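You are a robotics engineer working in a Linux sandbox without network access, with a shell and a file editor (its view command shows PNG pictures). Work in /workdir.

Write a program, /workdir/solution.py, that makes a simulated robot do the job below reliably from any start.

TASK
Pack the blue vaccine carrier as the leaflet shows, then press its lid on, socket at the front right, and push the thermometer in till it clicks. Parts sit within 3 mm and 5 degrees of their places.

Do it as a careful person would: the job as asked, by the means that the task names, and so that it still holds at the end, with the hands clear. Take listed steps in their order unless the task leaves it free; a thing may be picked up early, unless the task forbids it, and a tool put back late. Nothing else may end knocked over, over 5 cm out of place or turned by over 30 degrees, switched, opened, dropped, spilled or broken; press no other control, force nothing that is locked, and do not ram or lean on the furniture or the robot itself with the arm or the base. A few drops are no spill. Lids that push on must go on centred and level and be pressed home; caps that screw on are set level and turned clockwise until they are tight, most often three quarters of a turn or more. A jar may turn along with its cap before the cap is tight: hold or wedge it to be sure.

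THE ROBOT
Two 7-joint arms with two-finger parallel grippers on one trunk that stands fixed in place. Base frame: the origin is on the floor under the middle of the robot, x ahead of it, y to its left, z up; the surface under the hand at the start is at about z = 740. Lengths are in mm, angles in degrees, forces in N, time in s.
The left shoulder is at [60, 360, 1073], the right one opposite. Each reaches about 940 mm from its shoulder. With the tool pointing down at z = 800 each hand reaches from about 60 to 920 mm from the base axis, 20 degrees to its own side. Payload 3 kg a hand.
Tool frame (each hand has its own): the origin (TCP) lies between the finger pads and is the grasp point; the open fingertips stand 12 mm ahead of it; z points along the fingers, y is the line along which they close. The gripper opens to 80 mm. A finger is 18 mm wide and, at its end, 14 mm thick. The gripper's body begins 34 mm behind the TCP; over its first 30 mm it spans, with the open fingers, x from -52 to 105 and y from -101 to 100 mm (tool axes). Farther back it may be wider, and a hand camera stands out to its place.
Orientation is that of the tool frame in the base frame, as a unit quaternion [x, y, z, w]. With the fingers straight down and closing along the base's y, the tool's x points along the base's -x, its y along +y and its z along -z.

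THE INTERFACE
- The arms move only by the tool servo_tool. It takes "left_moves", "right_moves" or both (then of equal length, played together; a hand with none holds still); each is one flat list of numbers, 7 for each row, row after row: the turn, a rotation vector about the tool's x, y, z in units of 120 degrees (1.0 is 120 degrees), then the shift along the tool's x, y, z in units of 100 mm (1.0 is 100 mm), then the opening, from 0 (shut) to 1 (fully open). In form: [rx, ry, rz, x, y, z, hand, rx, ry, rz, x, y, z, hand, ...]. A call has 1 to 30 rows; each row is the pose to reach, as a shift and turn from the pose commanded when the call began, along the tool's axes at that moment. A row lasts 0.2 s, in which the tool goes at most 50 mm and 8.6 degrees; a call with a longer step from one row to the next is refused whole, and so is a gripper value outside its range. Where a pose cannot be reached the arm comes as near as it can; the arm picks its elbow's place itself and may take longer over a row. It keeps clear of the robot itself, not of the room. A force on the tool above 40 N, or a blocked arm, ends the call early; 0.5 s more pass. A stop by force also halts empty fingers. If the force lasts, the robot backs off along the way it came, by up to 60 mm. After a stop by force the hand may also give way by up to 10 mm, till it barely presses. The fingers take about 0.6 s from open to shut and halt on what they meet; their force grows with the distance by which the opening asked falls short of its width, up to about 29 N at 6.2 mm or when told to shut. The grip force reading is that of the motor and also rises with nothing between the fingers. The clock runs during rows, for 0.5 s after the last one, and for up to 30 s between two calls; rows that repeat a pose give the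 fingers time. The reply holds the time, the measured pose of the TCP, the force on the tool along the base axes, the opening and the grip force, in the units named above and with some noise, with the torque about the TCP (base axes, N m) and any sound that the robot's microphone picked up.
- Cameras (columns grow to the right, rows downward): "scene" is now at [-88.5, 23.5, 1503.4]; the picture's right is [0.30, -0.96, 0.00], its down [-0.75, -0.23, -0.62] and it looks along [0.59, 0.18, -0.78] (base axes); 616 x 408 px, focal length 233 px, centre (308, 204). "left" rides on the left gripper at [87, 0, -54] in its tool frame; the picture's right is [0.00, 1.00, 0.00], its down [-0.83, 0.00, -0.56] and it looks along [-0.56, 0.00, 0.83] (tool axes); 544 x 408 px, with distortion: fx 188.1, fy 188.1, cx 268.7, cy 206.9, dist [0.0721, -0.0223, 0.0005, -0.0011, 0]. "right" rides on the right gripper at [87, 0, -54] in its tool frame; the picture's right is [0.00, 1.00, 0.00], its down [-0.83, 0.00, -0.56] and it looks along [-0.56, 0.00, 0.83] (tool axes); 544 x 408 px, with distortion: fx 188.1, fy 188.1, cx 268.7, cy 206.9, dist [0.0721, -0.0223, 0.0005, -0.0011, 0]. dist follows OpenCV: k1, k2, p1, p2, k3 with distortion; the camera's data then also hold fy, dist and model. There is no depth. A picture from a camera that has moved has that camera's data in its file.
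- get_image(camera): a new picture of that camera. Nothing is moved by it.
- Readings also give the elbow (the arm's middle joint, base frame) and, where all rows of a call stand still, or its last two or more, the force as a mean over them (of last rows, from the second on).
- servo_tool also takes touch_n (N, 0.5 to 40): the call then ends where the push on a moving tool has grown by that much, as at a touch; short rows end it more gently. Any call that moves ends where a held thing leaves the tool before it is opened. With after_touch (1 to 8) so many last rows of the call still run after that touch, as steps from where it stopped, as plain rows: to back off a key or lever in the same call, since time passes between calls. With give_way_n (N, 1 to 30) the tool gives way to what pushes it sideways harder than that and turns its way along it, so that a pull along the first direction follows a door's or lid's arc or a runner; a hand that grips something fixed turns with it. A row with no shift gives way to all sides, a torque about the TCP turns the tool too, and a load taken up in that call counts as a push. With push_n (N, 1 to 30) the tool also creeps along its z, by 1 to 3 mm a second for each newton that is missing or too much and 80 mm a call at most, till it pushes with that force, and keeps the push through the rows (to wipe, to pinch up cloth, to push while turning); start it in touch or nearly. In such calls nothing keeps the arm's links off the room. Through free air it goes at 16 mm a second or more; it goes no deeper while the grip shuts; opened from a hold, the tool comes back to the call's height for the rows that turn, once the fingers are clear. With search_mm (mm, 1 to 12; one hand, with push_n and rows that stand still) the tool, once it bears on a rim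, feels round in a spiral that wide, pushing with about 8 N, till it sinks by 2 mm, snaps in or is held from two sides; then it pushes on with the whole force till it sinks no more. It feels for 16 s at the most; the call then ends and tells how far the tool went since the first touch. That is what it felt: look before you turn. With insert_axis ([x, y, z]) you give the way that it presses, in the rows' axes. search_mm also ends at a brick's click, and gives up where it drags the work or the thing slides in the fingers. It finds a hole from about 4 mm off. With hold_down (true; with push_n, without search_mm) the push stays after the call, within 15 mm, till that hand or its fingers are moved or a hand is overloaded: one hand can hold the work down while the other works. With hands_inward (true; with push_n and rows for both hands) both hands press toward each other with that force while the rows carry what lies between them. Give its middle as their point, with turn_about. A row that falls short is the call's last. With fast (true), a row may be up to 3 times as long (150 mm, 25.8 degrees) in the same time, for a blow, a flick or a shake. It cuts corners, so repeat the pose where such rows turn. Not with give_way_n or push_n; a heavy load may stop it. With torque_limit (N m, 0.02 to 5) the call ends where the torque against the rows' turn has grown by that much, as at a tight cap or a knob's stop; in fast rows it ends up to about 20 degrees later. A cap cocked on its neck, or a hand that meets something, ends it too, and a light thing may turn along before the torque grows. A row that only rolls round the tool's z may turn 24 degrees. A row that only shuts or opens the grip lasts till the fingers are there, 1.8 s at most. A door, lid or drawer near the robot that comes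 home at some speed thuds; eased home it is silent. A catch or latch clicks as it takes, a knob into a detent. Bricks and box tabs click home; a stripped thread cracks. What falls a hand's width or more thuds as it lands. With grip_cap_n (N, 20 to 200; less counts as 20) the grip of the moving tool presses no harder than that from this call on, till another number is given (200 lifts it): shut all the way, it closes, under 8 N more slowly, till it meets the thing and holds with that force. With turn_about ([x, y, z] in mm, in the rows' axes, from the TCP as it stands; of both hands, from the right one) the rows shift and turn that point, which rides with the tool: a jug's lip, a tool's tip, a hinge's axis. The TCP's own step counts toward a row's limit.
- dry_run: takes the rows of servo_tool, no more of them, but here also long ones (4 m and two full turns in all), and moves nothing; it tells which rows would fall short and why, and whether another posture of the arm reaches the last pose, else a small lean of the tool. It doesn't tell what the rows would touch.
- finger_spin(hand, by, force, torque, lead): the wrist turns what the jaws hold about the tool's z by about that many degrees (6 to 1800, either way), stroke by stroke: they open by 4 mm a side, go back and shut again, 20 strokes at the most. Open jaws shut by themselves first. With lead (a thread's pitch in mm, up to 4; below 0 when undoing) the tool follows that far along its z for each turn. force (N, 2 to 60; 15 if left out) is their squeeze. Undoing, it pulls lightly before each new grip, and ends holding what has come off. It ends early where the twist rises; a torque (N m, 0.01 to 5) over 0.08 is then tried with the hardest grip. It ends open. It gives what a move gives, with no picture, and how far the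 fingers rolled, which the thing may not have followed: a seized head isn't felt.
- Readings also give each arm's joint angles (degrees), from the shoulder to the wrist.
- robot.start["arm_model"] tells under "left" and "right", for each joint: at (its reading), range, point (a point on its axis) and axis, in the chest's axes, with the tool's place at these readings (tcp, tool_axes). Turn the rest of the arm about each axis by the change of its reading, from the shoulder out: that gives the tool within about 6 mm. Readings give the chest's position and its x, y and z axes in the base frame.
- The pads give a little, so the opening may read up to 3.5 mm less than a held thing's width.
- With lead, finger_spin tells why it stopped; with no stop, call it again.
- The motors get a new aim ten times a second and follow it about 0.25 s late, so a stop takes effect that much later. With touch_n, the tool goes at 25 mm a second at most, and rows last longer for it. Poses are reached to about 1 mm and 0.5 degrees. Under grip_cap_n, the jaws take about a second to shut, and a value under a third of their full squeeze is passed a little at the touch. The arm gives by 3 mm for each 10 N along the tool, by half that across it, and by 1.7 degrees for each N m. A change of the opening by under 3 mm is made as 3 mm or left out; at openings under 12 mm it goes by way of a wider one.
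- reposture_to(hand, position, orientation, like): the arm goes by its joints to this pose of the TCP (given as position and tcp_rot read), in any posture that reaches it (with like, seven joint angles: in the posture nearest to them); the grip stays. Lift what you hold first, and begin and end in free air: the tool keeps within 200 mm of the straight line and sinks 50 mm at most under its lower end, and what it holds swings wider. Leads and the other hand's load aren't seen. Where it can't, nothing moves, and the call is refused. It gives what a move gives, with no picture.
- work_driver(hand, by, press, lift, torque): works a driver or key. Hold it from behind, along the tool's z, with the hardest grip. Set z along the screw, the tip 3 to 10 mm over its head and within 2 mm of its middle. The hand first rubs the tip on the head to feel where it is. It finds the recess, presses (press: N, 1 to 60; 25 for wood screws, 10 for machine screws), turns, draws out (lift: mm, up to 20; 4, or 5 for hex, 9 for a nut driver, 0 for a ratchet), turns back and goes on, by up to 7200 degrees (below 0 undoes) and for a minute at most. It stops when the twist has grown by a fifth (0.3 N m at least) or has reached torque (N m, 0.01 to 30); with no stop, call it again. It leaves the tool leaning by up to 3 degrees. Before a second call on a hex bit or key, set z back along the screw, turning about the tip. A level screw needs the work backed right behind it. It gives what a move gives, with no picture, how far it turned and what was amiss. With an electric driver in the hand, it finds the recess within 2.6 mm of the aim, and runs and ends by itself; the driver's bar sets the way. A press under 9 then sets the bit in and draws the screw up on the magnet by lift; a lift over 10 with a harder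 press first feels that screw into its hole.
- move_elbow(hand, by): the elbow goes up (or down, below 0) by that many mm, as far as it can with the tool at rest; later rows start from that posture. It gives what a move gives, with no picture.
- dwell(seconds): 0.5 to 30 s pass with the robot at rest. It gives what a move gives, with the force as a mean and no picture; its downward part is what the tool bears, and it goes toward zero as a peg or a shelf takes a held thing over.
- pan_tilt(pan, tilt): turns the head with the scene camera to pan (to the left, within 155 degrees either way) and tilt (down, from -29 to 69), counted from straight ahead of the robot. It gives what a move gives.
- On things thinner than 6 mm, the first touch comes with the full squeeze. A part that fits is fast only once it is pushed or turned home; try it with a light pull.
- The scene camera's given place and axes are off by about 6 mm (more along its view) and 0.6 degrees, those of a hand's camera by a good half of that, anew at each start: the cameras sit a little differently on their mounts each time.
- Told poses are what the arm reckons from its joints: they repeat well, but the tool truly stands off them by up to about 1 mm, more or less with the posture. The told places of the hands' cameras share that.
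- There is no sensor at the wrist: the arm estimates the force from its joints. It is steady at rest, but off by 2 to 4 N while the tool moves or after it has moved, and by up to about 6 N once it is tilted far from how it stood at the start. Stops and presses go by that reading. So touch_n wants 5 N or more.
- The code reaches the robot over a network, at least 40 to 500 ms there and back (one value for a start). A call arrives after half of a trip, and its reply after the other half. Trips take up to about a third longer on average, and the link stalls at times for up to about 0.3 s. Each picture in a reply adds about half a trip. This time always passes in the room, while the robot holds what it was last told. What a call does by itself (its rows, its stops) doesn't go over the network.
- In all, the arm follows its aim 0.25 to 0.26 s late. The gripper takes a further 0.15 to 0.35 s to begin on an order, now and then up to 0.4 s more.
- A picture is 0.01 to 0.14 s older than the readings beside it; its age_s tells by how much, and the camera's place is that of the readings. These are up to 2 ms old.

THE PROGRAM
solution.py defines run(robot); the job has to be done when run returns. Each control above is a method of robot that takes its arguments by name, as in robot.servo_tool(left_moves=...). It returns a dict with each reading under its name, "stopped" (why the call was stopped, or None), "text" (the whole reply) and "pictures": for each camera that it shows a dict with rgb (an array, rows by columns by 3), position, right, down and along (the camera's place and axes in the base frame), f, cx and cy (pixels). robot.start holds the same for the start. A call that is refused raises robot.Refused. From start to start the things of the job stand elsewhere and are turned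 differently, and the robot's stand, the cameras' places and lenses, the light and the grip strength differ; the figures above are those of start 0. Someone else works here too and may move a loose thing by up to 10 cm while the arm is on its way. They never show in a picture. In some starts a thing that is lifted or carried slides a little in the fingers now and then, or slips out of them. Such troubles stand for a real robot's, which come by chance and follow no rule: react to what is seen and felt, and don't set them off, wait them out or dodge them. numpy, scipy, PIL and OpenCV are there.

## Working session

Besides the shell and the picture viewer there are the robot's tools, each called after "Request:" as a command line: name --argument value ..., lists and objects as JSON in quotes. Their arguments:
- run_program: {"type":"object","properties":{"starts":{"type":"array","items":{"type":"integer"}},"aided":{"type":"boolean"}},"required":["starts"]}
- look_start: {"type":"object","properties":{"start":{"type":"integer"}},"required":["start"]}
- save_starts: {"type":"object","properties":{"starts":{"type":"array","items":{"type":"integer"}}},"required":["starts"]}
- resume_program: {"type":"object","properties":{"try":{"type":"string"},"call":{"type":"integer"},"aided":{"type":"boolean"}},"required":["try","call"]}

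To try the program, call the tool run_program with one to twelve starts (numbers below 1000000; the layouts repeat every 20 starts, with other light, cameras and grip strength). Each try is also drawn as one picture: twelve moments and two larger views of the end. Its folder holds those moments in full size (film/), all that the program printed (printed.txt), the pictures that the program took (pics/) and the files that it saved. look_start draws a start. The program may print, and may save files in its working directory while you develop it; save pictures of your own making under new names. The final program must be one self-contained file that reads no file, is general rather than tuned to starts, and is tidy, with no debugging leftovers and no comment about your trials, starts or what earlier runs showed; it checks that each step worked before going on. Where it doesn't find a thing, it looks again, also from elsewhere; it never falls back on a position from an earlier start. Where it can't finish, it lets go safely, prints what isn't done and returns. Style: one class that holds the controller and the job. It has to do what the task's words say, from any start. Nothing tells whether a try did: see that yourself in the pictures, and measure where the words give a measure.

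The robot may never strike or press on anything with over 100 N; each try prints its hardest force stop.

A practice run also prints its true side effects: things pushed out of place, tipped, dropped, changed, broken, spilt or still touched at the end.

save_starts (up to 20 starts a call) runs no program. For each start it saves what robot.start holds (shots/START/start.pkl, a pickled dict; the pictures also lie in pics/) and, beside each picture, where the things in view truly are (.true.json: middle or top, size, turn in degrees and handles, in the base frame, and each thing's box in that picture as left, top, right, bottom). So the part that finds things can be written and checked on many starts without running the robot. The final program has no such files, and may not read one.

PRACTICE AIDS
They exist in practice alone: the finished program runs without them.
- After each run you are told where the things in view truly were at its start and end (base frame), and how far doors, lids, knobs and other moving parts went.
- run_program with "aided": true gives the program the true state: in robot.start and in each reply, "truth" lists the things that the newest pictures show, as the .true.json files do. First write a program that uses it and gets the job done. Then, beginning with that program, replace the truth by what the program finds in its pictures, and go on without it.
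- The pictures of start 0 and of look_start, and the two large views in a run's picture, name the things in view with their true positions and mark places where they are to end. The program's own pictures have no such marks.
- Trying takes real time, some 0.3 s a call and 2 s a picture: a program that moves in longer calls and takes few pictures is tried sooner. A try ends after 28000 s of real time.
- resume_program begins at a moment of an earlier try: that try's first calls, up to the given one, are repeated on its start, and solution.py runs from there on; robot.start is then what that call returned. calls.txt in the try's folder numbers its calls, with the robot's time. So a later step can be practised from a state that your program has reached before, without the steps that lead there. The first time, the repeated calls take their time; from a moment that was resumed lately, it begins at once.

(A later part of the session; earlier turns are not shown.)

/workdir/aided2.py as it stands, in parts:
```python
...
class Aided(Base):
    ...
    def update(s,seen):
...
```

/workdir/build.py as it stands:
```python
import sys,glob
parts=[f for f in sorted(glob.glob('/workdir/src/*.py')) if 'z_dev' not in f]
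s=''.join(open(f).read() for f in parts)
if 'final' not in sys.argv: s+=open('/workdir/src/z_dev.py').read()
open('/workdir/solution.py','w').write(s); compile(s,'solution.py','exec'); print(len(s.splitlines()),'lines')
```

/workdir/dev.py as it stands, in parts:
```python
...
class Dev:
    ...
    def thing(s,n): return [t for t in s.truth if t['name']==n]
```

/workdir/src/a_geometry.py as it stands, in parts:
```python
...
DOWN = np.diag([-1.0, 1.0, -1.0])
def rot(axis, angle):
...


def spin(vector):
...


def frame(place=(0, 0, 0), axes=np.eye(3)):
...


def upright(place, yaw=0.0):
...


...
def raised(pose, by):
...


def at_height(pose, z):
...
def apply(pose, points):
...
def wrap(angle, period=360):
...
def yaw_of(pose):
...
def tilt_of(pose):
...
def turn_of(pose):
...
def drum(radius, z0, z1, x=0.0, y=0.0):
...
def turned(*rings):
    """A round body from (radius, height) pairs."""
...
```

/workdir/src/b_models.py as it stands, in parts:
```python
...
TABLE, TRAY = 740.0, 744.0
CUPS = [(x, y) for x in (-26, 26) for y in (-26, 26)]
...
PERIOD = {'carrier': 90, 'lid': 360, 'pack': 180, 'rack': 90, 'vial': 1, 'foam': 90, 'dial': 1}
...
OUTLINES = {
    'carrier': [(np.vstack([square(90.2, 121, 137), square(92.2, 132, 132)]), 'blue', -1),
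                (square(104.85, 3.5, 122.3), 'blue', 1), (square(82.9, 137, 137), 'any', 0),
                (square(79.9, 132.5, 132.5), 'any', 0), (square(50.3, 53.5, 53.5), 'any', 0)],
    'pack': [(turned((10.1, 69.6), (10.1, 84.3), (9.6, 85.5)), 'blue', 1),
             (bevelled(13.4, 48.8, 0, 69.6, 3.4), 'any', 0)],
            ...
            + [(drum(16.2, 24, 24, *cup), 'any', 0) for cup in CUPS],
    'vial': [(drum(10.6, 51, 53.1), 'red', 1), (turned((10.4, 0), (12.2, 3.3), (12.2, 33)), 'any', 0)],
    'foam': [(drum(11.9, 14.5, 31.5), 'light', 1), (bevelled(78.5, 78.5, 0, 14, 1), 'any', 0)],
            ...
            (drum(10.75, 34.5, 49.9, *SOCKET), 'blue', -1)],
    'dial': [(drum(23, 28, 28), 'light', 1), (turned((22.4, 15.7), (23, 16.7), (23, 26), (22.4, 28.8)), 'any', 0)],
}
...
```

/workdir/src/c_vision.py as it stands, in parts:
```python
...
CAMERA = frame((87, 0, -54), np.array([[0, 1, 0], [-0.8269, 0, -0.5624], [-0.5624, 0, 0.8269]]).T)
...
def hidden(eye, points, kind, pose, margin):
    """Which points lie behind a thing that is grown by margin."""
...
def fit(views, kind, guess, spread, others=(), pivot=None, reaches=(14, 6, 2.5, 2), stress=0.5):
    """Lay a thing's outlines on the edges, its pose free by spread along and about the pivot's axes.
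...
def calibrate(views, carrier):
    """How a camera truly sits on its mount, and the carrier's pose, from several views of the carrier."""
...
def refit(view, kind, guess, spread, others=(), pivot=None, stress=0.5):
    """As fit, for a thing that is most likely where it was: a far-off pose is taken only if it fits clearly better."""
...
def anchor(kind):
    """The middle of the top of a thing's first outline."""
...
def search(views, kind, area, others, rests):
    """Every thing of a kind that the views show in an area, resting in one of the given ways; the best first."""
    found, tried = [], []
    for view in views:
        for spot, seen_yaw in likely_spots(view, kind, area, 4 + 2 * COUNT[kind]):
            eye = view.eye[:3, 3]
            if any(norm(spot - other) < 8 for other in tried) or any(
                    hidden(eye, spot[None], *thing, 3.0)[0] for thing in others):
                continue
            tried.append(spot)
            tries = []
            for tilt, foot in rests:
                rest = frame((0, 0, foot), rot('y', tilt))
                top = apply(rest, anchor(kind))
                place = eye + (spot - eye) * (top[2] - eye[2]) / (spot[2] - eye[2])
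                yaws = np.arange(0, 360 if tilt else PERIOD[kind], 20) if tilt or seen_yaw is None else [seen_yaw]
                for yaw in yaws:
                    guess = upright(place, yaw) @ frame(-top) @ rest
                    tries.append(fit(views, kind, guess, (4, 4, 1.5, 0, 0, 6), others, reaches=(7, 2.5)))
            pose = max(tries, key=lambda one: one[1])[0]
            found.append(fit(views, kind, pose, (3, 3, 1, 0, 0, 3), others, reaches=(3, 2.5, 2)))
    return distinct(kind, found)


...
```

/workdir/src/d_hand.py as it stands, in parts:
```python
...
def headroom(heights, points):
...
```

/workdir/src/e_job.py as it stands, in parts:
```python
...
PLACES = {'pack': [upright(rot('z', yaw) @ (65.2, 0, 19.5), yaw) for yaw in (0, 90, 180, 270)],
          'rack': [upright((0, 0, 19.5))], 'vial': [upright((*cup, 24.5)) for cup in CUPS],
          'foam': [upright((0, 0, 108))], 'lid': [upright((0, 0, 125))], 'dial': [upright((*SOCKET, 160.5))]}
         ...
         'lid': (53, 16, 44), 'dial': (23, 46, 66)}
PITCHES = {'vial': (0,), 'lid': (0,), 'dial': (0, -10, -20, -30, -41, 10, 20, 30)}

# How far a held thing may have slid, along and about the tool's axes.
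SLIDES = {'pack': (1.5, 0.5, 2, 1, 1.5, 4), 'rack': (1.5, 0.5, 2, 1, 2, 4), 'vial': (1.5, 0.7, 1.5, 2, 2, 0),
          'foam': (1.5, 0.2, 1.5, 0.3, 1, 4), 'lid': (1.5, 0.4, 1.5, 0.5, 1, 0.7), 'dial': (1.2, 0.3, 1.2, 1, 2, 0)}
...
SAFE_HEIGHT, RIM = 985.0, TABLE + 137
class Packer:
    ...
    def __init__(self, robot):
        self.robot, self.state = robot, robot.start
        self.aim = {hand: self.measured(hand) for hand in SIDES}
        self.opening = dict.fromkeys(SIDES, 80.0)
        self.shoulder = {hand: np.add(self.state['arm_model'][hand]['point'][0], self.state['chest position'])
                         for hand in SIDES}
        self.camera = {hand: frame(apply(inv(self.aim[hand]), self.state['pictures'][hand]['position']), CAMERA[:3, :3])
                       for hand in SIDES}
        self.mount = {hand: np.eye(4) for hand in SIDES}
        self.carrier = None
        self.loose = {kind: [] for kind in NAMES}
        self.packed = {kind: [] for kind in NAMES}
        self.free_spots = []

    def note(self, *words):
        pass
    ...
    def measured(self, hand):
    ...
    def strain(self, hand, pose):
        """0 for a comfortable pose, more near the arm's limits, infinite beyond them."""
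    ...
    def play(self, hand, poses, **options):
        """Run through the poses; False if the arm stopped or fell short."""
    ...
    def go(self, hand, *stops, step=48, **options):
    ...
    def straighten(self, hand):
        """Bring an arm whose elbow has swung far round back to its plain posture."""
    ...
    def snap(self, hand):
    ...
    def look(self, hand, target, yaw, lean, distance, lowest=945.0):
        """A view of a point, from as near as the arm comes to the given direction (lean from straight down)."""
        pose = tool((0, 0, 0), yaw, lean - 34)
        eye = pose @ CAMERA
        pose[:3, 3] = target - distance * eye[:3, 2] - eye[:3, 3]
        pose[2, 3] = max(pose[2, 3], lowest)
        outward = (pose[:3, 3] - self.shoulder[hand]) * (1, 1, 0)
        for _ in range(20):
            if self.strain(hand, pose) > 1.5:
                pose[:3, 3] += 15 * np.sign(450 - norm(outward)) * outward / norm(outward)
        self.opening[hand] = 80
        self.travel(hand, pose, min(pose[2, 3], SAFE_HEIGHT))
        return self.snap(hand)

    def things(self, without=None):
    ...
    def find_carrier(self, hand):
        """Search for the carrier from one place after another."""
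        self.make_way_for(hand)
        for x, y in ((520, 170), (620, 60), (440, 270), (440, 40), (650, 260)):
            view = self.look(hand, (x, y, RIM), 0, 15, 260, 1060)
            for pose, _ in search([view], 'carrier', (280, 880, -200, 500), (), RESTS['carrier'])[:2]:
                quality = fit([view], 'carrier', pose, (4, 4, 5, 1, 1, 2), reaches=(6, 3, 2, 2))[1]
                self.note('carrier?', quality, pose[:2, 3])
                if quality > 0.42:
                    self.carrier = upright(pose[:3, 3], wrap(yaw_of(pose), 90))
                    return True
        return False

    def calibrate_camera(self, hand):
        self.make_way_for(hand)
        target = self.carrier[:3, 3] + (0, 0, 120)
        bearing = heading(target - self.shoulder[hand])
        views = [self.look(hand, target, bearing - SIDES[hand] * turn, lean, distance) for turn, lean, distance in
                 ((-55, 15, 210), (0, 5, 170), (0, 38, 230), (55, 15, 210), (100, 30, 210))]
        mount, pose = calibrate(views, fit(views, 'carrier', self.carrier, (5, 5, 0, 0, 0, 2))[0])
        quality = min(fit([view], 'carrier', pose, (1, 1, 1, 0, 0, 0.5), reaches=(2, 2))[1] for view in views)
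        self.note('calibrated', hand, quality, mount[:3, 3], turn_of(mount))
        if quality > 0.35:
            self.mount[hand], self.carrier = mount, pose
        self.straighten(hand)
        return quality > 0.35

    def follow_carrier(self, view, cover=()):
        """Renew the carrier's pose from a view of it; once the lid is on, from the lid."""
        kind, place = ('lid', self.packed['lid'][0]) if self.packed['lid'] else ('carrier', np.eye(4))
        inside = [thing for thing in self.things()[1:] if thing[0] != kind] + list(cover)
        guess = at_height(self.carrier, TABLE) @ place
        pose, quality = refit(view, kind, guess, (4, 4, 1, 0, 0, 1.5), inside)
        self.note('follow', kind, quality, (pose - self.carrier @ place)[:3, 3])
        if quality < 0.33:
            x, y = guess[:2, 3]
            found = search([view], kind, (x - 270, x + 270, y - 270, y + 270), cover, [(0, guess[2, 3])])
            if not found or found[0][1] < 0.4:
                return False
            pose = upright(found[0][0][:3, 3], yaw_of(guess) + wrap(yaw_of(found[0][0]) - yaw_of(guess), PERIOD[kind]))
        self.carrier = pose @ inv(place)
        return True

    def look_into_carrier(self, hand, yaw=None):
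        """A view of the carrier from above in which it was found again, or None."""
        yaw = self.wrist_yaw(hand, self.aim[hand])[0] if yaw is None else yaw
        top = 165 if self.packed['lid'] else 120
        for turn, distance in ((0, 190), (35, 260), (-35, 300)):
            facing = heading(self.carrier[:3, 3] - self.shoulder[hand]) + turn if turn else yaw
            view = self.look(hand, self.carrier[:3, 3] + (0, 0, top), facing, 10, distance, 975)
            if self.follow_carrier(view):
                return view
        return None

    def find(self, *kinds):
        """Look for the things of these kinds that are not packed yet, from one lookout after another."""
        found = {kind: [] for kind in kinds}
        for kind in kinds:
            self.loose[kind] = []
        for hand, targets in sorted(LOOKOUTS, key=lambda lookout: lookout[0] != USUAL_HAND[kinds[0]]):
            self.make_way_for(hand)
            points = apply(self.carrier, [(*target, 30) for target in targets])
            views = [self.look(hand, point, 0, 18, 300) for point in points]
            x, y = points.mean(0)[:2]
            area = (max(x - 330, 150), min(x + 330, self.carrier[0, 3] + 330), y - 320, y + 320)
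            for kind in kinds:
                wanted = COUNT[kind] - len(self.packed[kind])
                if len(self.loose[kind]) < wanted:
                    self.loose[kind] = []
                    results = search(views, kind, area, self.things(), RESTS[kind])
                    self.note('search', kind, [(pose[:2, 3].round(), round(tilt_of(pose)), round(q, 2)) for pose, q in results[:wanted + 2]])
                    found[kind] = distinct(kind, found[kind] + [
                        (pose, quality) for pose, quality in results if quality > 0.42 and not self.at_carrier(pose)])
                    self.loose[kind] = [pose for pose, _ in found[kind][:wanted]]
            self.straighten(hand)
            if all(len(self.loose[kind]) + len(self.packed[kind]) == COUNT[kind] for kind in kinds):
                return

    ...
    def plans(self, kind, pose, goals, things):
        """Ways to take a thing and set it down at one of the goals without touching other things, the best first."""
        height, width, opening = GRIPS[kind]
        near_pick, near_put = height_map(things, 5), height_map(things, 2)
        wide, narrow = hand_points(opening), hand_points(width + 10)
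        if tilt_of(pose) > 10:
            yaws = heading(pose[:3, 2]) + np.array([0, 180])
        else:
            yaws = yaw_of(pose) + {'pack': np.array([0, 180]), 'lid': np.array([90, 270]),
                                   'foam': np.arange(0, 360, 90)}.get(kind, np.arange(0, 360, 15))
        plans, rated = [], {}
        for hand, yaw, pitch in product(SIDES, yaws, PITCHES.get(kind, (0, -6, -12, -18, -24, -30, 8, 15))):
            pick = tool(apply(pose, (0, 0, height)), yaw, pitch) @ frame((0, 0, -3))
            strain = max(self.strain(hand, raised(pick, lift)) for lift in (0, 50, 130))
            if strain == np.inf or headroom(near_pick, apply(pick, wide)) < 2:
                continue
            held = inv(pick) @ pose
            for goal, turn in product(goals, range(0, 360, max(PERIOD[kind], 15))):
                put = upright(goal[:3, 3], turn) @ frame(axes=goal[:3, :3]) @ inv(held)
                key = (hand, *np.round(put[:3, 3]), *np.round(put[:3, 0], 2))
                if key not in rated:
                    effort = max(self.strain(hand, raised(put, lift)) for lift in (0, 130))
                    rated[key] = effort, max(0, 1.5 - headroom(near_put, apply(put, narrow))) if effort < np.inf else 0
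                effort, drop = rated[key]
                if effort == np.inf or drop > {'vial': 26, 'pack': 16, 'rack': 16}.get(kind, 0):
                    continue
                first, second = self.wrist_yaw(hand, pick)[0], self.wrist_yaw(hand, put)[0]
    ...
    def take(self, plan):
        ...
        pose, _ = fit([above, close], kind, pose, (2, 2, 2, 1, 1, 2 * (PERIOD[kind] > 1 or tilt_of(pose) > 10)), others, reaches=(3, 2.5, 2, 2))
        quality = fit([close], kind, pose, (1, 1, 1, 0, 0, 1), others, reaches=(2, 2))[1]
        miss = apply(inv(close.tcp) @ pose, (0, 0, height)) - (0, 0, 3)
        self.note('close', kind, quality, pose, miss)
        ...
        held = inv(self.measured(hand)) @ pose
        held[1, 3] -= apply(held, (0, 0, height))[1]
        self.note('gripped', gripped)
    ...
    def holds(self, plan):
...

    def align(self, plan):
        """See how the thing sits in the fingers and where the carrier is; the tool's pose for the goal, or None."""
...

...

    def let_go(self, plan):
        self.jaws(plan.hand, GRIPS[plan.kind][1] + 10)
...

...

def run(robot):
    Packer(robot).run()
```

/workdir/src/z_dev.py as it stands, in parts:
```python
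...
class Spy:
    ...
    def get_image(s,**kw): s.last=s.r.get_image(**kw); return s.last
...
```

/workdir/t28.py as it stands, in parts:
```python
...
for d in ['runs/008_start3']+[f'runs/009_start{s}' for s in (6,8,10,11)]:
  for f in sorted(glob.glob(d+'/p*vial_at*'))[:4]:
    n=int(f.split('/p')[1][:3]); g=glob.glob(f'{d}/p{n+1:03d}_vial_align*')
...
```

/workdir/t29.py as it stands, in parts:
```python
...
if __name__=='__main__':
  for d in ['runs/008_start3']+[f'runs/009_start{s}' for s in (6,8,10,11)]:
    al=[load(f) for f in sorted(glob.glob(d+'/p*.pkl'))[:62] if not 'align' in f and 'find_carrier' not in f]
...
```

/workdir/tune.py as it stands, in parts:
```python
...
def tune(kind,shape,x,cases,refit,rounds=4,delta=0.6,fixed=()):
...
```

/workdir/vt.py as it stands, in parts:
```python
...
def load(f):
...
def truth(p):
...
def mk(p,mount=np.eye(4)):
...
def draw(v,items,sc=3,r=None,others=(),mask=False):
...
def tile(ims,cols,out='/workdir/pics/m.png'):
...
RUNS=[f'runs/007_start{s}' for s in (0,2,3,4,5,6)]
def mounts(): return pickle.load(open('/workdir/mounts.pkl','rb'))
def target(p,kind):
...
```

```bash
cd /workdir && cat >> vt.py <<'EOF'
_mc={}
def mount_of(d,hand):
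    if not _mc: _mc.update(mounts())
    if (d,hand) not in _mc:
        ps=[p for p in map(load,sorted(glob.glob(f'{d}/p*_cal*.pkl'))) if p['hand']==hand][-5:]; vs=[mk(p) for p in ps]
        _mc[d,hand]=calibrate(vs,fit(vs,'carrier',at_height(ps[0]['carrier'],740),(5,5,0,0,0,2))[0])[0]; pickle.dump(_mc,open('/workdir/mounts.pkl','wb'))
    return _mc[d,hand]
def get(f):
    if not f.endswith('pkl'): f=glob.glob(f+'*')[0]
    p=load(f); return p,mk(p,mount_of(os.path.dirname(f),p['hand']))
EOF
cat > t31.py <<'EOF'
from tune import *
import tune as tn
_m=tn.measure; tn.measure=lambda views,kind,pose,others,reach:_m(views,kind,pose,pose,others,reach)
cases=[]
for d in ['runs/008_start3']+[f'runs/009_start{s}' for s in (6,8,10,11)]+RUNS:
  for f in sorted(glob.glob(d+'/p*vial_at*'))[:4]:
    n=int(f.split('/p')[1][:3]); g=glob.glob(f'{d}/p{n+1:03d}_vial_*')
    if not g: continue
    (a,va),(b,vb),(c,vc)=get(f),get(g[0]),get(f'{d}/p{n-1:03d}')
    if b['width']>25 or b['width']<15: continue
    t,oth=target(a,'vial'); T,q=fit([va,vc],'vial',at_height(t[1],744),(2,2,0.3,0,0,0),oth,reaches=(3,2.5,2))
    held=inv(a['tcp'])@T; held[1,3]=0
    cases.append(dict(views=[vb],pose=b['tcp']@held,guess=b['tcp']@held,tcp=b['tcp'],f=g[0],err=(T-t[1])[:2,3]))
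print(len(cases),'tray err',np.mean([c['err'] for c in cases],0),np.std([c['err'] for c in cases],0))
def report():
    R=[]
    for c in cases:
        T,q=fit(c['views'],'vial',c['guess'],(1.5,.7,.01,2,2,0),(),c['tcp'],reaches=(4,2.5,2,2)); B=inv(c['tcp'])
        R.append([*(apply(B@T,(0,0,54))-apply(B@c['guess'],(0,0,54)))[:2],*((B@T)-(B@c['guess']))[:2,3],q])
    R=np.array(R); print('cap xy, foot xy, q: median',np.median(R,0),'sd',1.48*np.median(abs(R-np.median(R,0)),0)); return R
report()
def shape(x): OUTLINES['vial'][:]=[(drum(x['c'],x['z1'],x['z2']),'red',1),(turned((x['f'],0),(x['r'],x['zb']),(x['r'],x['zs'])),'any',0)]
def re(c):
    T,q=fit(c['views'],'vial',c['guess'],(.3,.7,.01,1,.2,0),(),c['tcp'],reaches=(3,2.5,2)); c['pose']=T
tune('vial',shape,dict(c=10.6,z1=51,z2=53.1,f=11.2,r=12.2,zb=2.5,zs=33),cases,re,rounds=4,delta=0.3)
print(report())
EOF
python3 t31.py
```

```text
42 tray err [0.4  0.03] [0.55 0.36]
cap xy, foot xy, q: median [ 0.17 -0.15  0.61  0.03  0.51] sd [0.33 0.21 1.23 0.56 0.03]
0 0.61 {'c': 10.94, 'z1': 51, 'z2': 51.9, 'f': 11.7, 'r': 12.29, 'zb': 2.5, 'zs': 32.11}
1 0.664 {'c': 10.68, 'z1': 50.8, 'z2': 51.53, 'f': 11.65, 'r': 12.38, 'zb': 2.34, 'zs': 31.51}
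2 0.668 {'c': 10.68, 'z1': 50.8, 'z2': 51.23, 'f': 11.64, 'r': 12.38, 'zb': 2.5, 'zs': 31.02}
3 0.669 {'c': 10.68, 'z1': 50.8, 'z2': 51.23, 'f': 11.64, 'r': 12.41, 'zb': 2.5, 'zs': 31.02}
support [0.65 0.67] offset [ 0.02 -0.02]
cap xy, foot xy, q: median [-0.08 -0.15 -0.23  0.06  0.61] sd [0.35 0.2  0.5  0.52 0.06]
[[-0.44 -0.2  -1.2   0.42  0.72]
 [ 1.36 -0.45  0.68 -1.29  0.49]
 [-0.13 -0.27 -0.39  0.07  0.71]
 [-0.    0.1  -0.68 -0.07  0.6 ]
 [-0.19 -0.01 -0.17 -0.75  0.65]
 [-0.14 -0.28 -0.06 -1.02  0.65]
 [ 0.05 -0.02  0.36  0.41  0.66]
 [-0.26  0.18 -0.24  0.97  0.65]
 [-0.31 -0.11 -0.23 -0.37  0.7 ]
 [ 1.14 -0.15  0.55  0.35  0.68]
 [-0.1  -0.08 -0.26  0.1   0.65]
 [-0.24  0.07 -0.77 -0.29  0.64]
 [ 0.74  0.05  0.18  0.72  0.58]
 [-0.32  0.14 -0.84  0.98  0.62]
 [-0.33  0.05 -0.51  0.31  0.64]
 [-0.09  0.04 -0.23 -0.01  0.65]
 [-0.07  0.   -0.19 -0.07  0.69]
 [ 0.94  0.11  0.39  0.23  0.67]
 [ 0.25 -0.03 -0.23  0.34  0.68]
 [-0.45 -0.43 -2.72  0.06  0.59]
 [ 0.64 -0.53  0.19 -1.62  0.63]
 [ 0.06 -0.42 -0.07 -0.91  0.63]
 [ 0.27 -0.3   0.03 -0.66  0.55]
 [-0.81 -0.44 -2.86 -1.46  0.56]
 [-0.78 -0.18 -2.74 -0.25  0.56]
 [-0.13 -0.27 -0.09 -1.5   0.5 ]
 [ 0.67 -0.02 -1.59  0.26  0.57]
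 [-0.43 -0.14 -0.78  0.36  0.61]
 [-0.29 -0.18 -0.55  0.2   0.52]
 [-1.01 -0.03 -0.92  0.67  0.6 ]
 [-0.12 -0.37 -0.35 -0.28  0.6 ]
 [ 0.43 -0.11  0.09  0.73  0.62]
 [-0.27 -0.18 -0.83  1.12  0.6 ]
 [ 0.   -0.32 -0.09  0.44  0.48]
 [-0.03 -0.11 -0.04 -0.56  0.58]
 [ 0.73 -0.17  0.35  0.23  0.58]
 [-0.36  0.18 -1.5   1.71  0.57]
 [ 0.03  0.09 -0.26 -0.19  0.55]
 [-0.04 -0.18 -0.21 -0.31  0.6 ]
 [ 0.35 -0.17  0.12  0.16  0.57]
 [-0.04 -0.46 -0.23 -1.26  0.59]
 [ 0.29 -0.25  0.55 -0.14  0.64]]
```

```bash
cd /workdir && cat > t32.py <<'EOF'
from vt import *
ims=[]
for d,ns in (('runs/009_start10',(66,67)),('runs/009_start6',(30,31))):
    pv=[get(f'{d}/p{n:03d}') for n in ns]; vs=[v for p,v in pv]; t=[t for t in truth(pv[1][0]) if t[0]=='dial'][0]; print(t[2])
    c=t[2]['centre']; oth=[o for o in pv[1][0]['things'] if o[0]!='dial']
    for rests in ([(0,745)],[(41,747)]):
        r=search(vs,'dial',(c[0]-80,c[0]+80,c[1]-80,c[1]+80),oth,rests); T,q=r[0]; print(rests,q,T[:3,3],[round(fit([v],'dial',T,(.01,)*6,oth,reaches=(2,))[1],2) for v in vs],fit.parts)
        ims+=[draw(v,[('dial',T)],sc=6,r=30,others=oth) for v in vs]
tile(ims,4)
EOF
python3 t32.py; grep "search dial" runs/009_start*/log.txt | grep -v start10 | cut -c1-170;  grep "search dial" runs/009_start10/log.txt | head -2
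```

```text
{'name': 'dial thermometer', 'centre': [656.0, -224.0, 760.0], 'size': [46.0, 46.0, 29.0], 'yaw': -84.0, 'tilt': 0, 'foot_top_z': [746.0, 775.0]}
[(0, 745)] 0.6250622915209729 [ 657.03 -224.48  744.22] [0.56, 0.63] [np.float64(0.7761647542317708), np.float64(0.5078454224959664)]
[(41, 747)] 0.5812866176196254 [ 674.83 -224.67  745.25] [0.37, 0.7] [np.float64(0.7782201131184896), np.float64(0.632067616780599)]
{'name': 'dial thermometer', 'centre': [569.0, -286.0, 758.0], 'size': [46.0, 46.0, 29.0], 'yaw': 117.0, 'tilt': 41, 'foot_top_z': [726.0, 790.0]}
[(0, 745)] 0.36313921245759256 [ 565.71 -284.77  743.85] [0.26, 0.39] [np.float64(0.34856410648511804), np.float64(0.44579945439877716)]
[(41, 747)] 0.6899788576613219 [ 562.72 -293.97  746.94] [0.64, 0.62] [np.float64(0.5768805912562779), np.float64(0.6738422567194159)]
runs/009_start11/log.txt:[219] p32 search dial [(([ 497., -221.]), 41, 0.59), (([243., -76.]), 41, 0.25), (([390., -80.]), 41, 0.22)]
runs/009_start6/log.txt:[182] p31 search dial [(([ 562., -294.]), 41, 0.69), (([232., -63.]), 41, 0.34), (([ 590., -349.]), 41, 0.3)]
runs/009_start8/log.txt:[183] p33 search dial [(([ 541., -344.]), 41, 0.49), (([ 351., -197.]), 41, 0.3), (([ 678., -522.]), 41, 0.27)]
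[226] p36 search dial [(([ 674., -224.]), 41, 0.54), (([451., -28.]), 41, 0.3), (([280.,   1.]), 41, 0.29)]
[503] p67 search dial [(([ 675., -224.]), 41, 0.58), (([357., -43.]), 41, 0.33), (([288.,   8.]), 41, 0.27)]
```

View /workdir/pics/m.png

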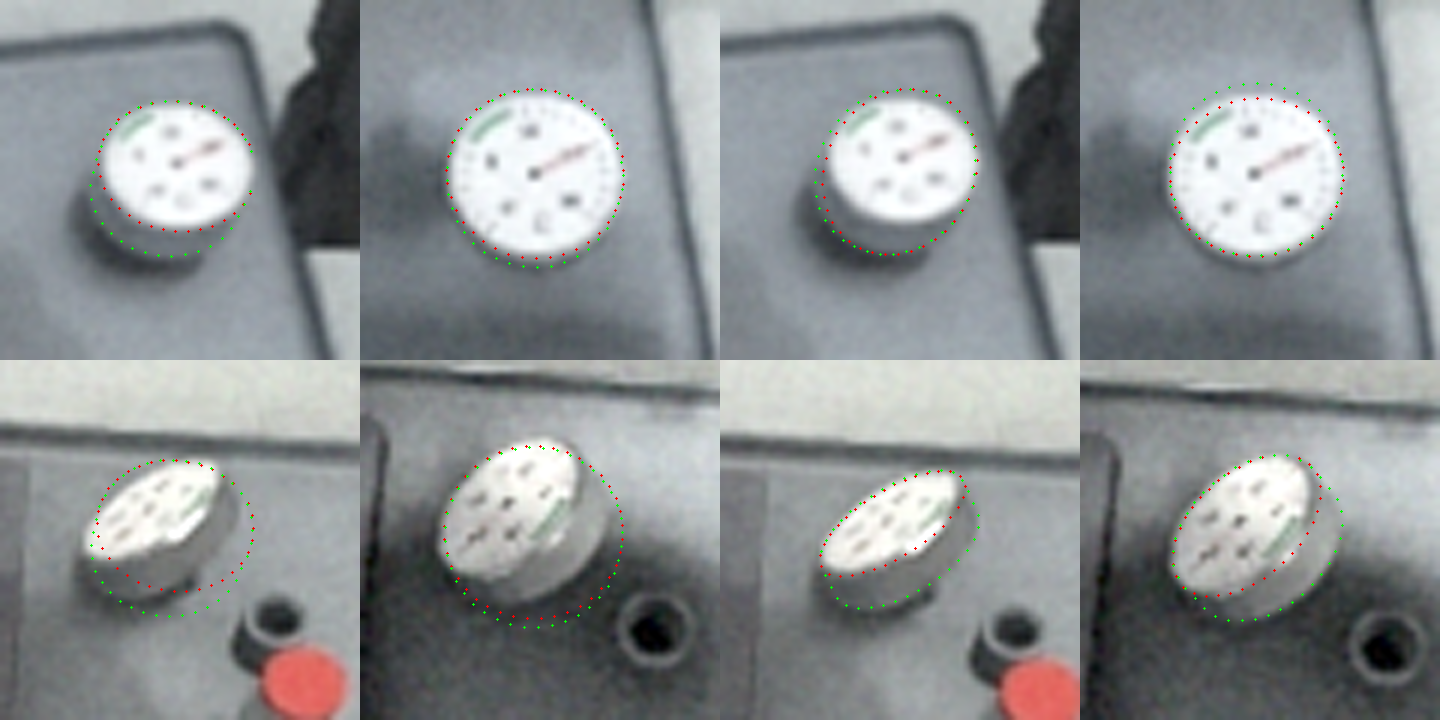

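```bash
cd /workdir && cat > t33.py <<'EOF'
from vt import *
ims=[]
OUTLINES['vial'][:]=[(drum(10.6,51,53.1),'red',1),(turned((11.6,0),(12.35,2.5),(12.35,31.5)),'any',0)]
for f in ('runs/008_start3/p038','runs/009_start6/p037','runs/009_start10/p042','runs/009_start11/p038'):
    n=int(f[-3:]); d=f[:-5]; (a,va),(b,vb),(c,vc)=get(f),get(f'{d}/p{n+1:03d}'),get(f'{d}/p{n-1:03d}')
    t,oth=target(a,'vial'); T,q=fit([va,vc],'vial',at_height(t[1],744),(2,2,0.1,0,0,0),oth,reaches=(3,2.5,2))
    held=inv(a['tcp'])@T; held[1,3]=0; print(q,(T-t[1])[:3,3])
    ims+=[draw(va,[('vial',T)],sc=4,r=62),draw(vb,[('vial',b['tcp']@held)],sc=4,r=62)]
tile(ims,4)
EOF
python3 t33.py
```

```text
0.6558255065619175 [-0.16 -0.06  0.03]
0.6981138016343759 [1.19 0.27 0.03]
0.6348076304872176 [0.17 0.44 0.02]
0.7044940952951444 [ 0.83 -0.06  0.01]
```

View /workdir/pics/m.png

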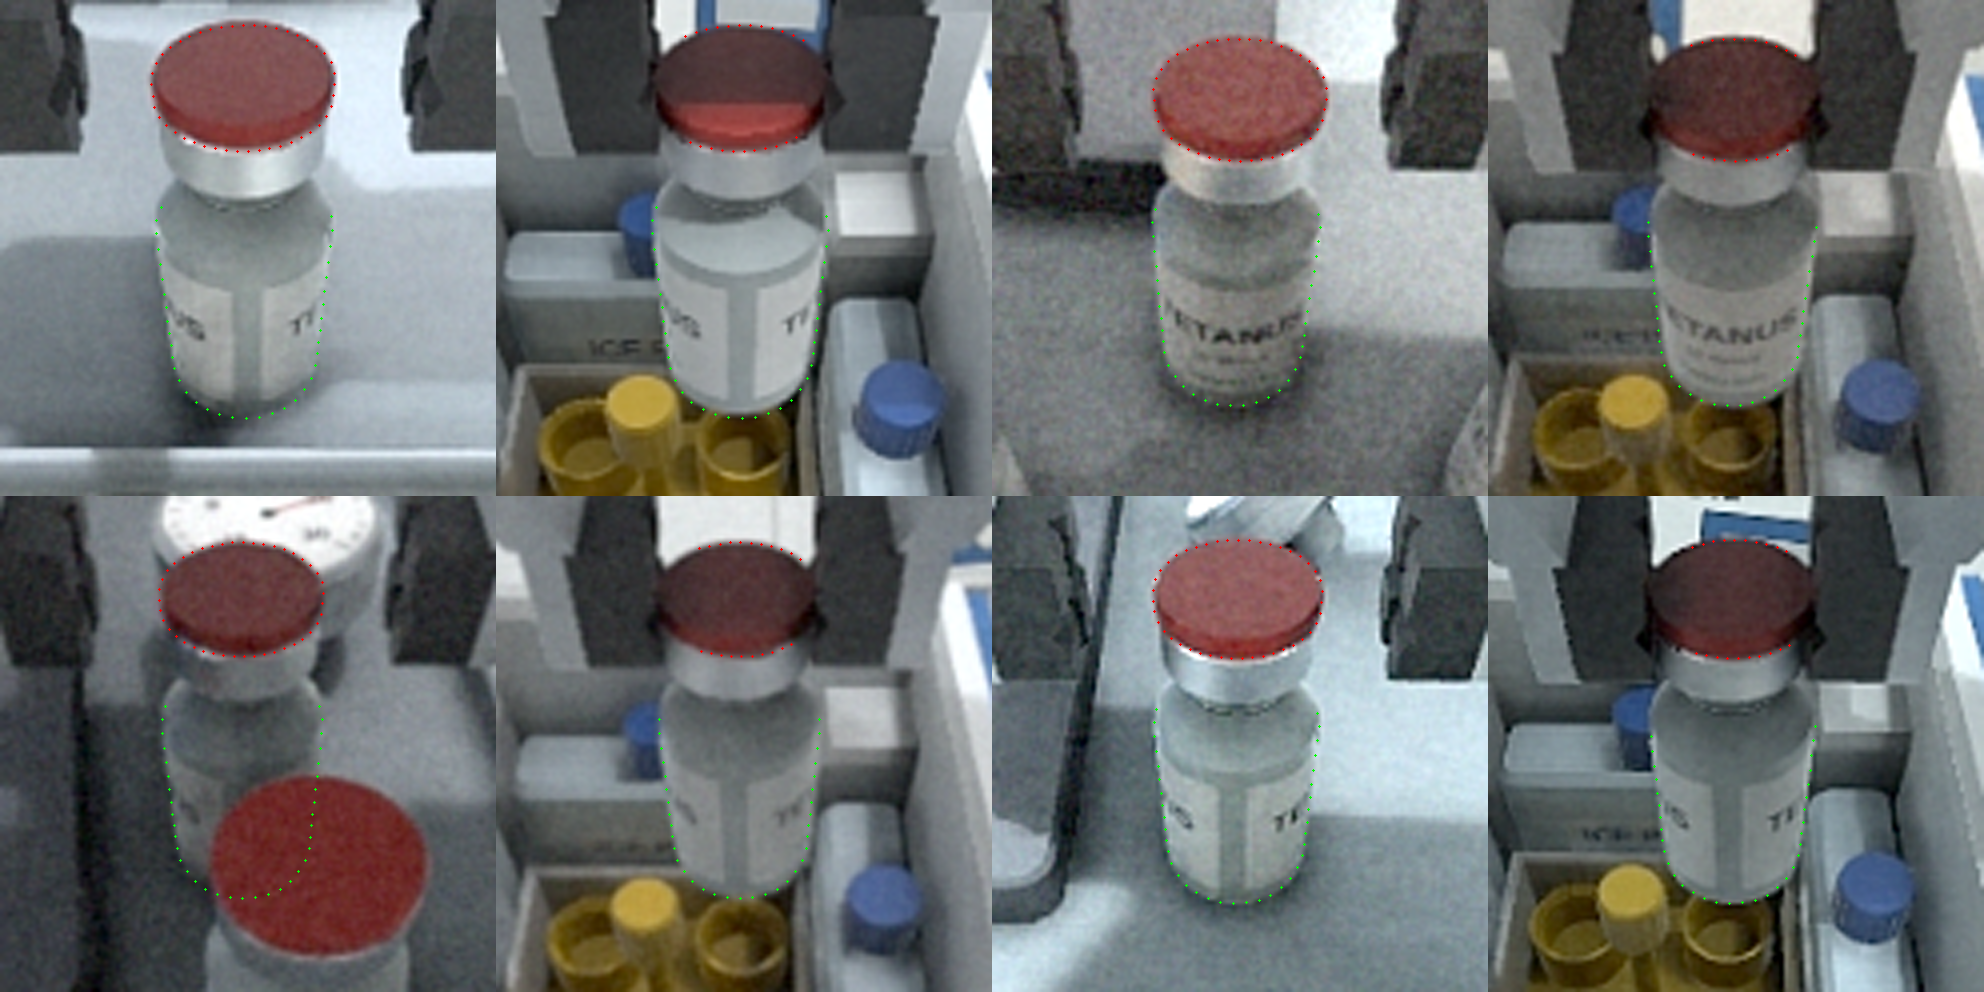

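```bash
cd /workdir && python3 - <<'EOF'
def sub(f,pairs):
    s=open(f).read()
    for a,b in pairs:
        assert s.count(a)==1,(f,a,s.count(a)); s=s.replace(a,b)
    open(f,'w').write(s)
sub('src/b_models.py',[("turned((10.4, 0), (12.2, 3.3), (12.2, 33))","turned((11.6, 0), (12.35, 2.5), (12.35, 31.5))"),
 ("'dial': [(drum(23, 28, 28), 'light', 1)","'dial': [(drum(22.6, 28.4, 28.4), 'light', 1)")])
sub('src/c_vision.py',[("""            tries = []
            for tilt, foot in rests:
                rest = frame((0, 0, foot), rot('y', tilt))
                top = apply(rest, anchor(kind))
                place = eye + (spot - eye) * (top[2] - eye[2]) / (spot[2] - eye[2])
                yaws = np.arange(0, 360 if tilt else PERIOD[kind], 20) if tilt or seen_yaw is None else [seen_yaw]
                for yaw in yaws:
                    guess = upright(place, yaw) @ frame(-top) @ rest
                    tries.append(fit(views, kind, guess, (4, 4, 1.5, 0, 0, 6), others, reaches=(7, 2.5)))
            pose = max(tries, key=lambda one: one[1])[0]
            found.append(fit(views, kind, pose, (3, 3, 1, 0, 0, 3), others, reaches=(3, 2.5, 2)))
""","""            for tilt, foot in rests:
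                rest = frame((0, 0, foot), rot('y', tilt))
                top = apply(rest, anchor(kind))
                place = eye + (spot - eye) * (top[2] - eye[2]) / (spot[2] - eye[2])
                yaws = np.arange(0, 360 if tilt else PERIOD[kind], 20) if tilt or seen_yaw is None else [seen_yaw]
                tries = [fit(views, kind, upright(place, yaw) @ frame(-top) @ rest, (4, 4, 1.5, 0, 0, 6), others,
                             reaches=(7, 2.5)) for yaw in yaws]
                pose = max(tries, key=lambda one: one[1])[0]
                pose, quality = fit(views, kind, pose, (3, 3, 1, 0, 0, 3), others, reaches=(3, 2.5, 2))
                found.append((pose, quality * (0.85 if tilt else 1.0)))
""")])
sub('src/e_job.py',[
("""PITCHES = {""","""# How far above its seat a thing's foot enters the narrowest part of its way.
GATES = {'pack': 40, 'rack': 40, 'vial': 0, 'foam': 34, 'lid': 22, 'dial': 24}
PITCHES = {"""),
("'vial': (1.5, 0.7, 1.5, 2, 2, 0),","'vial': (0.7, 0.4, 0.5, 0.4, 0.8, 0),"),
("""        self.free_spots = []
""","""        self.free_spots = []
        self.searches = 0
"""),
("""            if self.strain(hand, pose) > 1.5:
                pose[:3, 3] += 15 * np.sign(450 - norm(outward)) * outward / norm(outward)
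""","""            if self.strain(hand, pose) > 1.5:
                eye = frame(10 * np.sign(450 - norm(outward)) * outward / norm(outward)) @ pose @ CAMERA
                sight = apply(inv(eye), target)
                pose = eye @ frame(axes=spin(np.degrees(np.cross((0, 0, 1), sight / norm(sight))))) @ inv(CAMERA)
                pose[2, 3] = max(pose[2, 3], lowest)
"""),
("self.carrier = upright(pose[:3, 3], wrap(yaw_of(pose), 90))","self.carrier = upright((*pose[:2, 3], TABLE), wrap(yaw_of(pose), 90))"),
("""        quality = min(fit([view], 'carrier', pose, (1, 1, 1, 0, 0, 0.5), reaches=(2, 2))[1] for view in views)
""","""        quality = fit(views, 'carrier', pose, (1, 1, 0, 0, 0, 0.5), reaches=(2, 2))[1]
"""),
("""        if quality > 0.35:
            self.mount[hand], self.carrier = mount, pose
        self.straighten(hand)
        return quality > 0.35
""","""        if quality > 0.45:
            self.mount[hand], self.carrier = mount, pose
        self.straighten(hand)
        return quality > 0.45
"""),
("guess, (4, 4, 1, 0, 0, 1.5), inside)","guess, (4, 4, 0.3, 0, 0, 1.5), inside)"),
("""    def look_into_carrier(""","""    def follow_rack(self, view, cover):
        \"\"\"Refine the carrier's pose by the rack in it, so that the places for the vials lie on the cups.\"\"\"
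        place = PLACES['rack'][0]
        others = [thing for thing in self.things() if thing[0] != 'rack'] + cover
        pose, quality = fit([view], 'rack', at_height(self.carrier, TABLE) @ place, (1, 1, 0, 0, 0, 1), others,
                            reaches=(4, 2.5, 2, 2), stress=0)
        self.note('cups', 'rack', quality, pose, (pose - self.carrier @ place)[:3, 3])
        if quality > 0.3:
            self.carrier = pose @ inv(place)

    def look_into_carrier("""),
("""        for hand, targets in sorted(""","""        yaw, lean = ((0, 18), (25, 28), (-25, 12))[self.searches % 3]
        self.searches += 1
        for hand, targets in sorted("""),
("self.look(hand, point, 0, 18, 300)","self.look(hand, point, yaw, lean, 300)"),
("'foam': np.arange(0, 360, 90)}","'foam': np.arange(6, 360, 90)}"),
("""                    rated[key] = effort, max(0, 1.5 - headroom(near_put, apply(put, narrow))) if effort < np.inf else 0
""","""                    drop = max(0, 1.5 - headroom(near_put, apply(put, narrow))) if effort < np.inf else 0
                    if kind == 'vial':
                        eye, mouth = raised(put @ CAMERA, drop)[:3, 3], apply(goal, [(0, 0, 25)])
                        effort += 5 * any(hidden(eye, mouth, *thing, 4.0)[0] for thing in things)
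                    rated[key] = effort, drop
"""),
("""        quality = fit([close], kind, pose, (1, 1, 1, 0, 0, 1), others, reaches=(2, 2))[1]
""","""        level = min((TABLE, TRAY), key=lambda z: abs(z - pose[2, 3]))
        if kind != 'dial' and abs(level - pose[2, 3]) < 2.5 and tilt_of(pose) < 1.5:
            pose = upright((*pose[:2, 3], level), yaw_of(pose))
            pose, _ = fit([above, close], kind, pose, (2, 2, 0, 0, 0, 2 * (PERIOD[kind] > 1)), others, reaches=(3, 2, 2))
        quality = fit([close], kind, pose, (1, 1, 1, 0, 0, 1), others, reaches=(2, 2))[1]
"""),
("""        held[1, 3] -= apply""","""        held = frame(axes=rot('x', np.degrees(np.arctan(held[1, 2] / held[2, 2])))) @ held
        held[1, 3] -= apply"""),
])
s=open('src/e_job.py').read()
a=s.index("    def align(self, plan):"); b=s.index("    def let_go(self, plan):")
s=s[:a]+'''    def see_held(self, plan, view):
        """Renew how the thing sits in the fingers; gives its pose as seen. The foam is squeezed out of shape."""
        shapes = [np.eye(4)]
        if plan.kind == 'foam':
            squeeze = np.diag([1, min(1.0, (self.state[plan.hand + '_gripper_width'] + 1.1) / 24), 1, 1])
            shapes = [upright((0, 0, 0), turn) @ squeeze @ upright((0, 0, 0), -turn) for turn in (-4, -2, 0, 2, 4)]
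        fits = [(*refit(view, plan.kind, view.tcp @ shape @ plan.held, SLIDES[plan.kind], [('carrier', self.carrier)],
                        view.tcp @ shape), view.tcp @ shape) for shape in shapes]
        pose, quality, pivot = max(fits, key=lambda one: one[1])
        before = plan.held
        if quality > 0.2:
            plan.held = inv(pivot) @ pose
        self.note('held', plan.kind, quality, view.tcp @ plan.held, (plan.held - before)[:3, 3], turn_of(plan.held @ inv(before)))
        return pose

    def align(self, plan):
        """See how the thing sits in the fingers and where the carrier is; the tool's pose for the goal, or None."""
        view = self.snap(plan.hand)
        cover = [(plan.kind, self.see_held(plan, view))]
        if plan.place is not None:
            if plan.kind != 'lid' and view.tcp[2, 3] > RIM and not self.follow_carrier(view, cover):
                return None
            if plan.kind == 'vial':
                self.follow_rack(view, cover)
            plan.goal = self.carrier @ plan.place
        goal = plan.goal
        if PERIOD[plan.kind] == 1 and tilt_of(goal) < 10:
            goal = upright(goal[:3, 3], yaw_of(self.aim[plan.hand] @ plan.held))
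        return raised(goal, plan.drop) @ inv(plan.held)

    def settle(self, plan):
        """Shift the hand sideways till the foot of what it holds stands right over the goal."""
        for _ in range(4):
            miss = (plan.goal - self.measured(plan.hand) @ plan.held)[:3, 3] * (1, 1, 0)
            self.note('settle', miss)
            if norm(miss) < 0.4:
                return
            self.play(plan.hand, [frame(0.8 * miss) @ self.aim[plan.hand]] * 2)

    def lower(self, plan):
        """Bring the held thing down to its goal; False if it met something on the way."""
        hand, kind = plan.hand, plan.kind
        for _ in range(4):
            before = plan.held
            put = self.align(plan)
            if put is None or not self.go(hand, at_height(put, self.aim[hand][2, 3]), step=20):
                return False
            if norm((plan.held - before)[:3, 3]) < 2 and norm(turn_of(plan.held @ inv(before))) < 1.5:
                break
        if not self.go(hand, raised(put, max(0, GATES[kind] - plan.drop)), step=6, touch_n=7):
            self.note('met', self.measured(hand)[2, 3] - put[2, 3], self.state['stopped'])
            return plan.place is None and self.measured(hand)[2, 3] - put[2, 3] < 4 and self.holds(plan)
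        if plan.place is not None:
            self.settle(plan)
            if kind == 'vial':
                self.align(plan)
                self.settle(plan)
                return self.holds(plan)
        put = at_height(self.aim[hand], put[2, 3])
        if kind in ('lid', 'dial') and plan.place is not None:
            return self.press(plan, put)
        self.go(hand, put, step=4, touch_n=7)
        short = self.measured(hand)[2, 3] - put[2, 3]
        self.note('lowered', short, self.state['stopped'])
        return short < 4 and self.holds(plan)

    def press(self, plan, put):
        """Set the lid or the thermometer on its seat and push it home."""
        hand = plan.hand
        self.go(hand, raised(put, -2), step=4, touch_n=8)
        short = self.measured(hand)[2, 3] - put[2, 3]
        self.note('touched', short, self.state['stopped'], self.state.get('heard'))
        if not self.holds(plan) or short > (7 if plan.kind == 'lid' else 22):
            return False
        down = (-self.aim[hand][2, :3]).tolist()
        options = {'search_mm': 5} if plan.kind == 'dial' else {}
        self.play(hand, [self.aim[hand]] * 15, push_n=30, insert_axis=down, **options)
        self.aim[hand] = self.measured(hand)
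        short = self.measured(hand)[2, 3] - put[2, 3]
        self.note('pressed', short, self.state['stopped'], self.state.get('heard'), self.state[hand + '_force'])
        return 'snap' in str(self.state.get('heard'))

'''+s[b:]
open('src/e_job.py','w').write(s)
sub('src/z_dev.py',[("def run(robot):","""    def let_go(s,plan):
        if plan.kind=='vial' and plan.place is not None:
            r=s.robot.get_image(camera=plan.hand); v=[t for t in r.get('truth',[]) if t['name']=='vaccine vial']; k=[t for t in r.get('truth',[]) if t['name']=='vial rack']
            if v and k:
                t=min(v,key=lambda t:norm(np.array(t['centre'])-s.aim[plan.hand][:3,3])); cups=apply(upright(k[0]['centre'],yaw_of(s.carrier)),[(*c,0) for c in CUPS]); c=min(cups,key=lambda c:norm(c[:2]-t['centre'][:2]))
                d=np.array(t['centre'])-c; s.note('RELEASE tool',(d*(1,1,0))@s.aim[plan.hand][:3,:3],'z',t['centre'][2],'tilt',t['tilt'],'tcp z',s.state[plan.hand+'_position'][2],'yaw',round(yaw_of(s.aim[plan.hand]@frame(axes=DOWN))))
        super().let_go(plan)
def run(robot):""")])
EOF
python3 build.py && cat > t34.py <<'EOF'
from vt import *
for f in sorted(glob.glob('runs/009_start8/p*foam_align*'))[:9]+sorted(glob.glob('runs/009_start11/p*foam_align*'))[:12]+sorted(glob.glob('runs/009_start10/p*foam_align*'))+sorted(glob.glob('runs/008_start3/p*foam_align*'))[:3]:
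    p,v=get(f); t=[t for t in p['truth'] if t['name']=='foam pad'][0]; tcp=p['tcp']; held=p['plan']['held']
    sq=np.diag([1,(p['width']+1.1)/24,1,1]); shapes=[upright((0,0,0),a)@sq@upright((0,0,0),-a) for a in (-4,-2,0,2,4)]
    fits=[(*refit(v,'foam',tcp@S@held,(1.5,.2,1.5,.3,1,4),[('carrier',p['carrier'])],tcp@S),tcp@S) for S in shapes]
    T,q,P=max(fits,key=lambda o:o[1]); W=tcp@inv(P)@T
    print(f[5:22],np.array([o[1] for o in fits]),'yaw err',np.array([wrap(yaw_of(tcp@inv(o[2])@o[0])-t['yaw'],90) for o in fits]).round(1),'best',round(wrap(yaw_of(W)-t['yaw'],90),1),(apply(W,(0,0,16))-t['centre']).round(1))
EOF
python3 t34.py
```

```text
1103 lines
009_start8/p060_f [0.52 0.55 0.56 0.63 0.57] yaw err [-4.9 -3.5 -2.  -0.2  0.7] best -0.2 [ 0.2 -0.2  0.6]
009_start8/p061_f [0.44 0.49 0.57 0.58 0.55] yaw err [-5.7 -5.2 -3.7 -2.4  0.2] best -2.4 [ 2.   0.9 -0.5]
009_start8/p062_f [0.41 0.39 0.42 0.47 0.45] yaw err [-7.  -8.  -4.3 -5.7 -4.3] best -5.7 [ 3.6  0.7 -1.8]
009_start8/p063_f [0.46 0.45 0.52 0.57 0.53] yaw err [-6.9 -5.6 -4.3 -2.9 -1.7] best -2.9 [ 1.8 -0.3 -1.1]
009_start8/p068_f [0.51 0.55 0.56 0.58 0.68] yaw err [-5.1 -3.7 -2.4 -0.9  0. ] best 0.0 [-0.3  0.7 -0.2]
009_start8/p069_f [0.36 0.49 0.5  0.51 0.6 ] yaw err [-6.7 -6.1 -4.7 -4.7 -2.2] best -2.2 [ 1.3  0.2 -0.4]
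009_start8/p070_f [0.44 0.51 0.53 0.56 0.57] yaw err [-6.5 -5.3 -3.8 -2.6 -1.2] best -1.2 [ 1.6  0.1 -0.5]
009_start8/p071_f [0.42 0.45 0.54 0.55 0.57] yaw err [-7.  -5.8 -4.5 -3.2 -1.9] best -1.9 [ 2.6  0.6 -1.2]
009_start8/p076_f [0.53 0.49 0.55 0.57 0.63] yaw err [-6.5 -5.1 -3.9 -2.3 -0.4] best -0.4 [0.2 0.4 0.5]
009_start11/p055_ [0.47 0.49 0.5  0.6  0.58] yaw err [-5.4 -4.4 -3.1 -0.2  0.3] best -0.2 [ 0.7 -0.5  0.2]
009_start11/p056_ [0.35 0.46 0.49 0.53 0.58] yaw err [-7.2 -5.7 -4.1 -2.9  0.2] best 0.2 [ 0.9 -0.6 -0.8]
009_start11/p057_ [0.07 0.09 0.09 0.08 0.02] yaw err [-4.9 -4.6 -5.5 -4.3 -4.8] best -4.6 [-5.7 -0.2 -2.1]
009_start11/p058_ [0.03 0.13 0.14 0.04 0.08] yaw err [-4.2 -0.7  0.8 -3.7  5. ] best 0.8 [-3.5 -0.  -1.6]
009_start11/p063_ [0.5  0.52 0.59 0.47 0.58] yaw err [-4.   0.5 -0.4  0.3  2. ] best -0.4 [ 0.1 16.6 -0.1]
009_start11/p064_ [0.48 0.47 0.46 0.49 0.46] yaw err [0.9 3.5 6.2 5.2 5.5] best 5.2 [ 0.4 15.7 -1.6]
009_start11/p065_ [0.62 0.58 0.56 0.51 0.43] yaw err [-0.2  1.8  3.1  4.5  5.7] best -0.2 [-1.1 15.5 -0.9]
009_start11/p066_ [0.51 0.55 0.53 0.52 0.44] yaw err [-0.5  1.7  3.   4.3  5.7] best 1.7 [-2.  15.1 -0.9]
009_start11/p071_ [0.5  0.53 0.48 0.38 0.52] yaw err [-3.4 -1.7 -0.8  0.9  2.4] best -1.7 [ -1.3 -17.    1. ]
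009_start11/p072_ [0.43 0.47 0.48 0.55 0.58] yaw err [-6.2 -5.2 -3.2 -1.9  0.9] best 0.9 [ -0.2 -15.9  -0.4]
009_start11/p073_ [0.3  0.51 0.53 0.58 0.64] yaw err [-6.7 -5.3 -4.  -2.7 -1.3] best -1.3 [ -0.9 -16.7  -0.5]
009_start11/p074_ [0.28 0.23 0.28 0.46 0.51] yaw err [-5.5 -3.1 -0.4 -1.1 -1.9] best -1.9 [ -1.1 -16.6   1.2]
009_start10/p059_ [0.42 0.47 0.56 0.52 0.46] yaw err [-2.   1.2  0.7 -0.2  2.8] best 0.7 [ 0.9  0.6 -1. ]
008_start3/p060_f [0.46 0.56 0.58 0.59 0.5 ] yaw err [-3.7 -2.1  0.2  0.5  2.6] best 0.5 [-0.7  0.3  0.1]
008_start3/p061_f [0.45 0.55 0.54 0.57 0.51] yaw err [-3.7 -2.3  0.2  0.5  2.6] best 0.5 [-1.  -0.   0.1]
008_start3/p062_f [0.5  0.53 0.58 0.57 0.51] yaw err [-3.8 -2.1 -0.3  0.6  2.5] best -0.3 [ 0.   0.1 -0.3]
```

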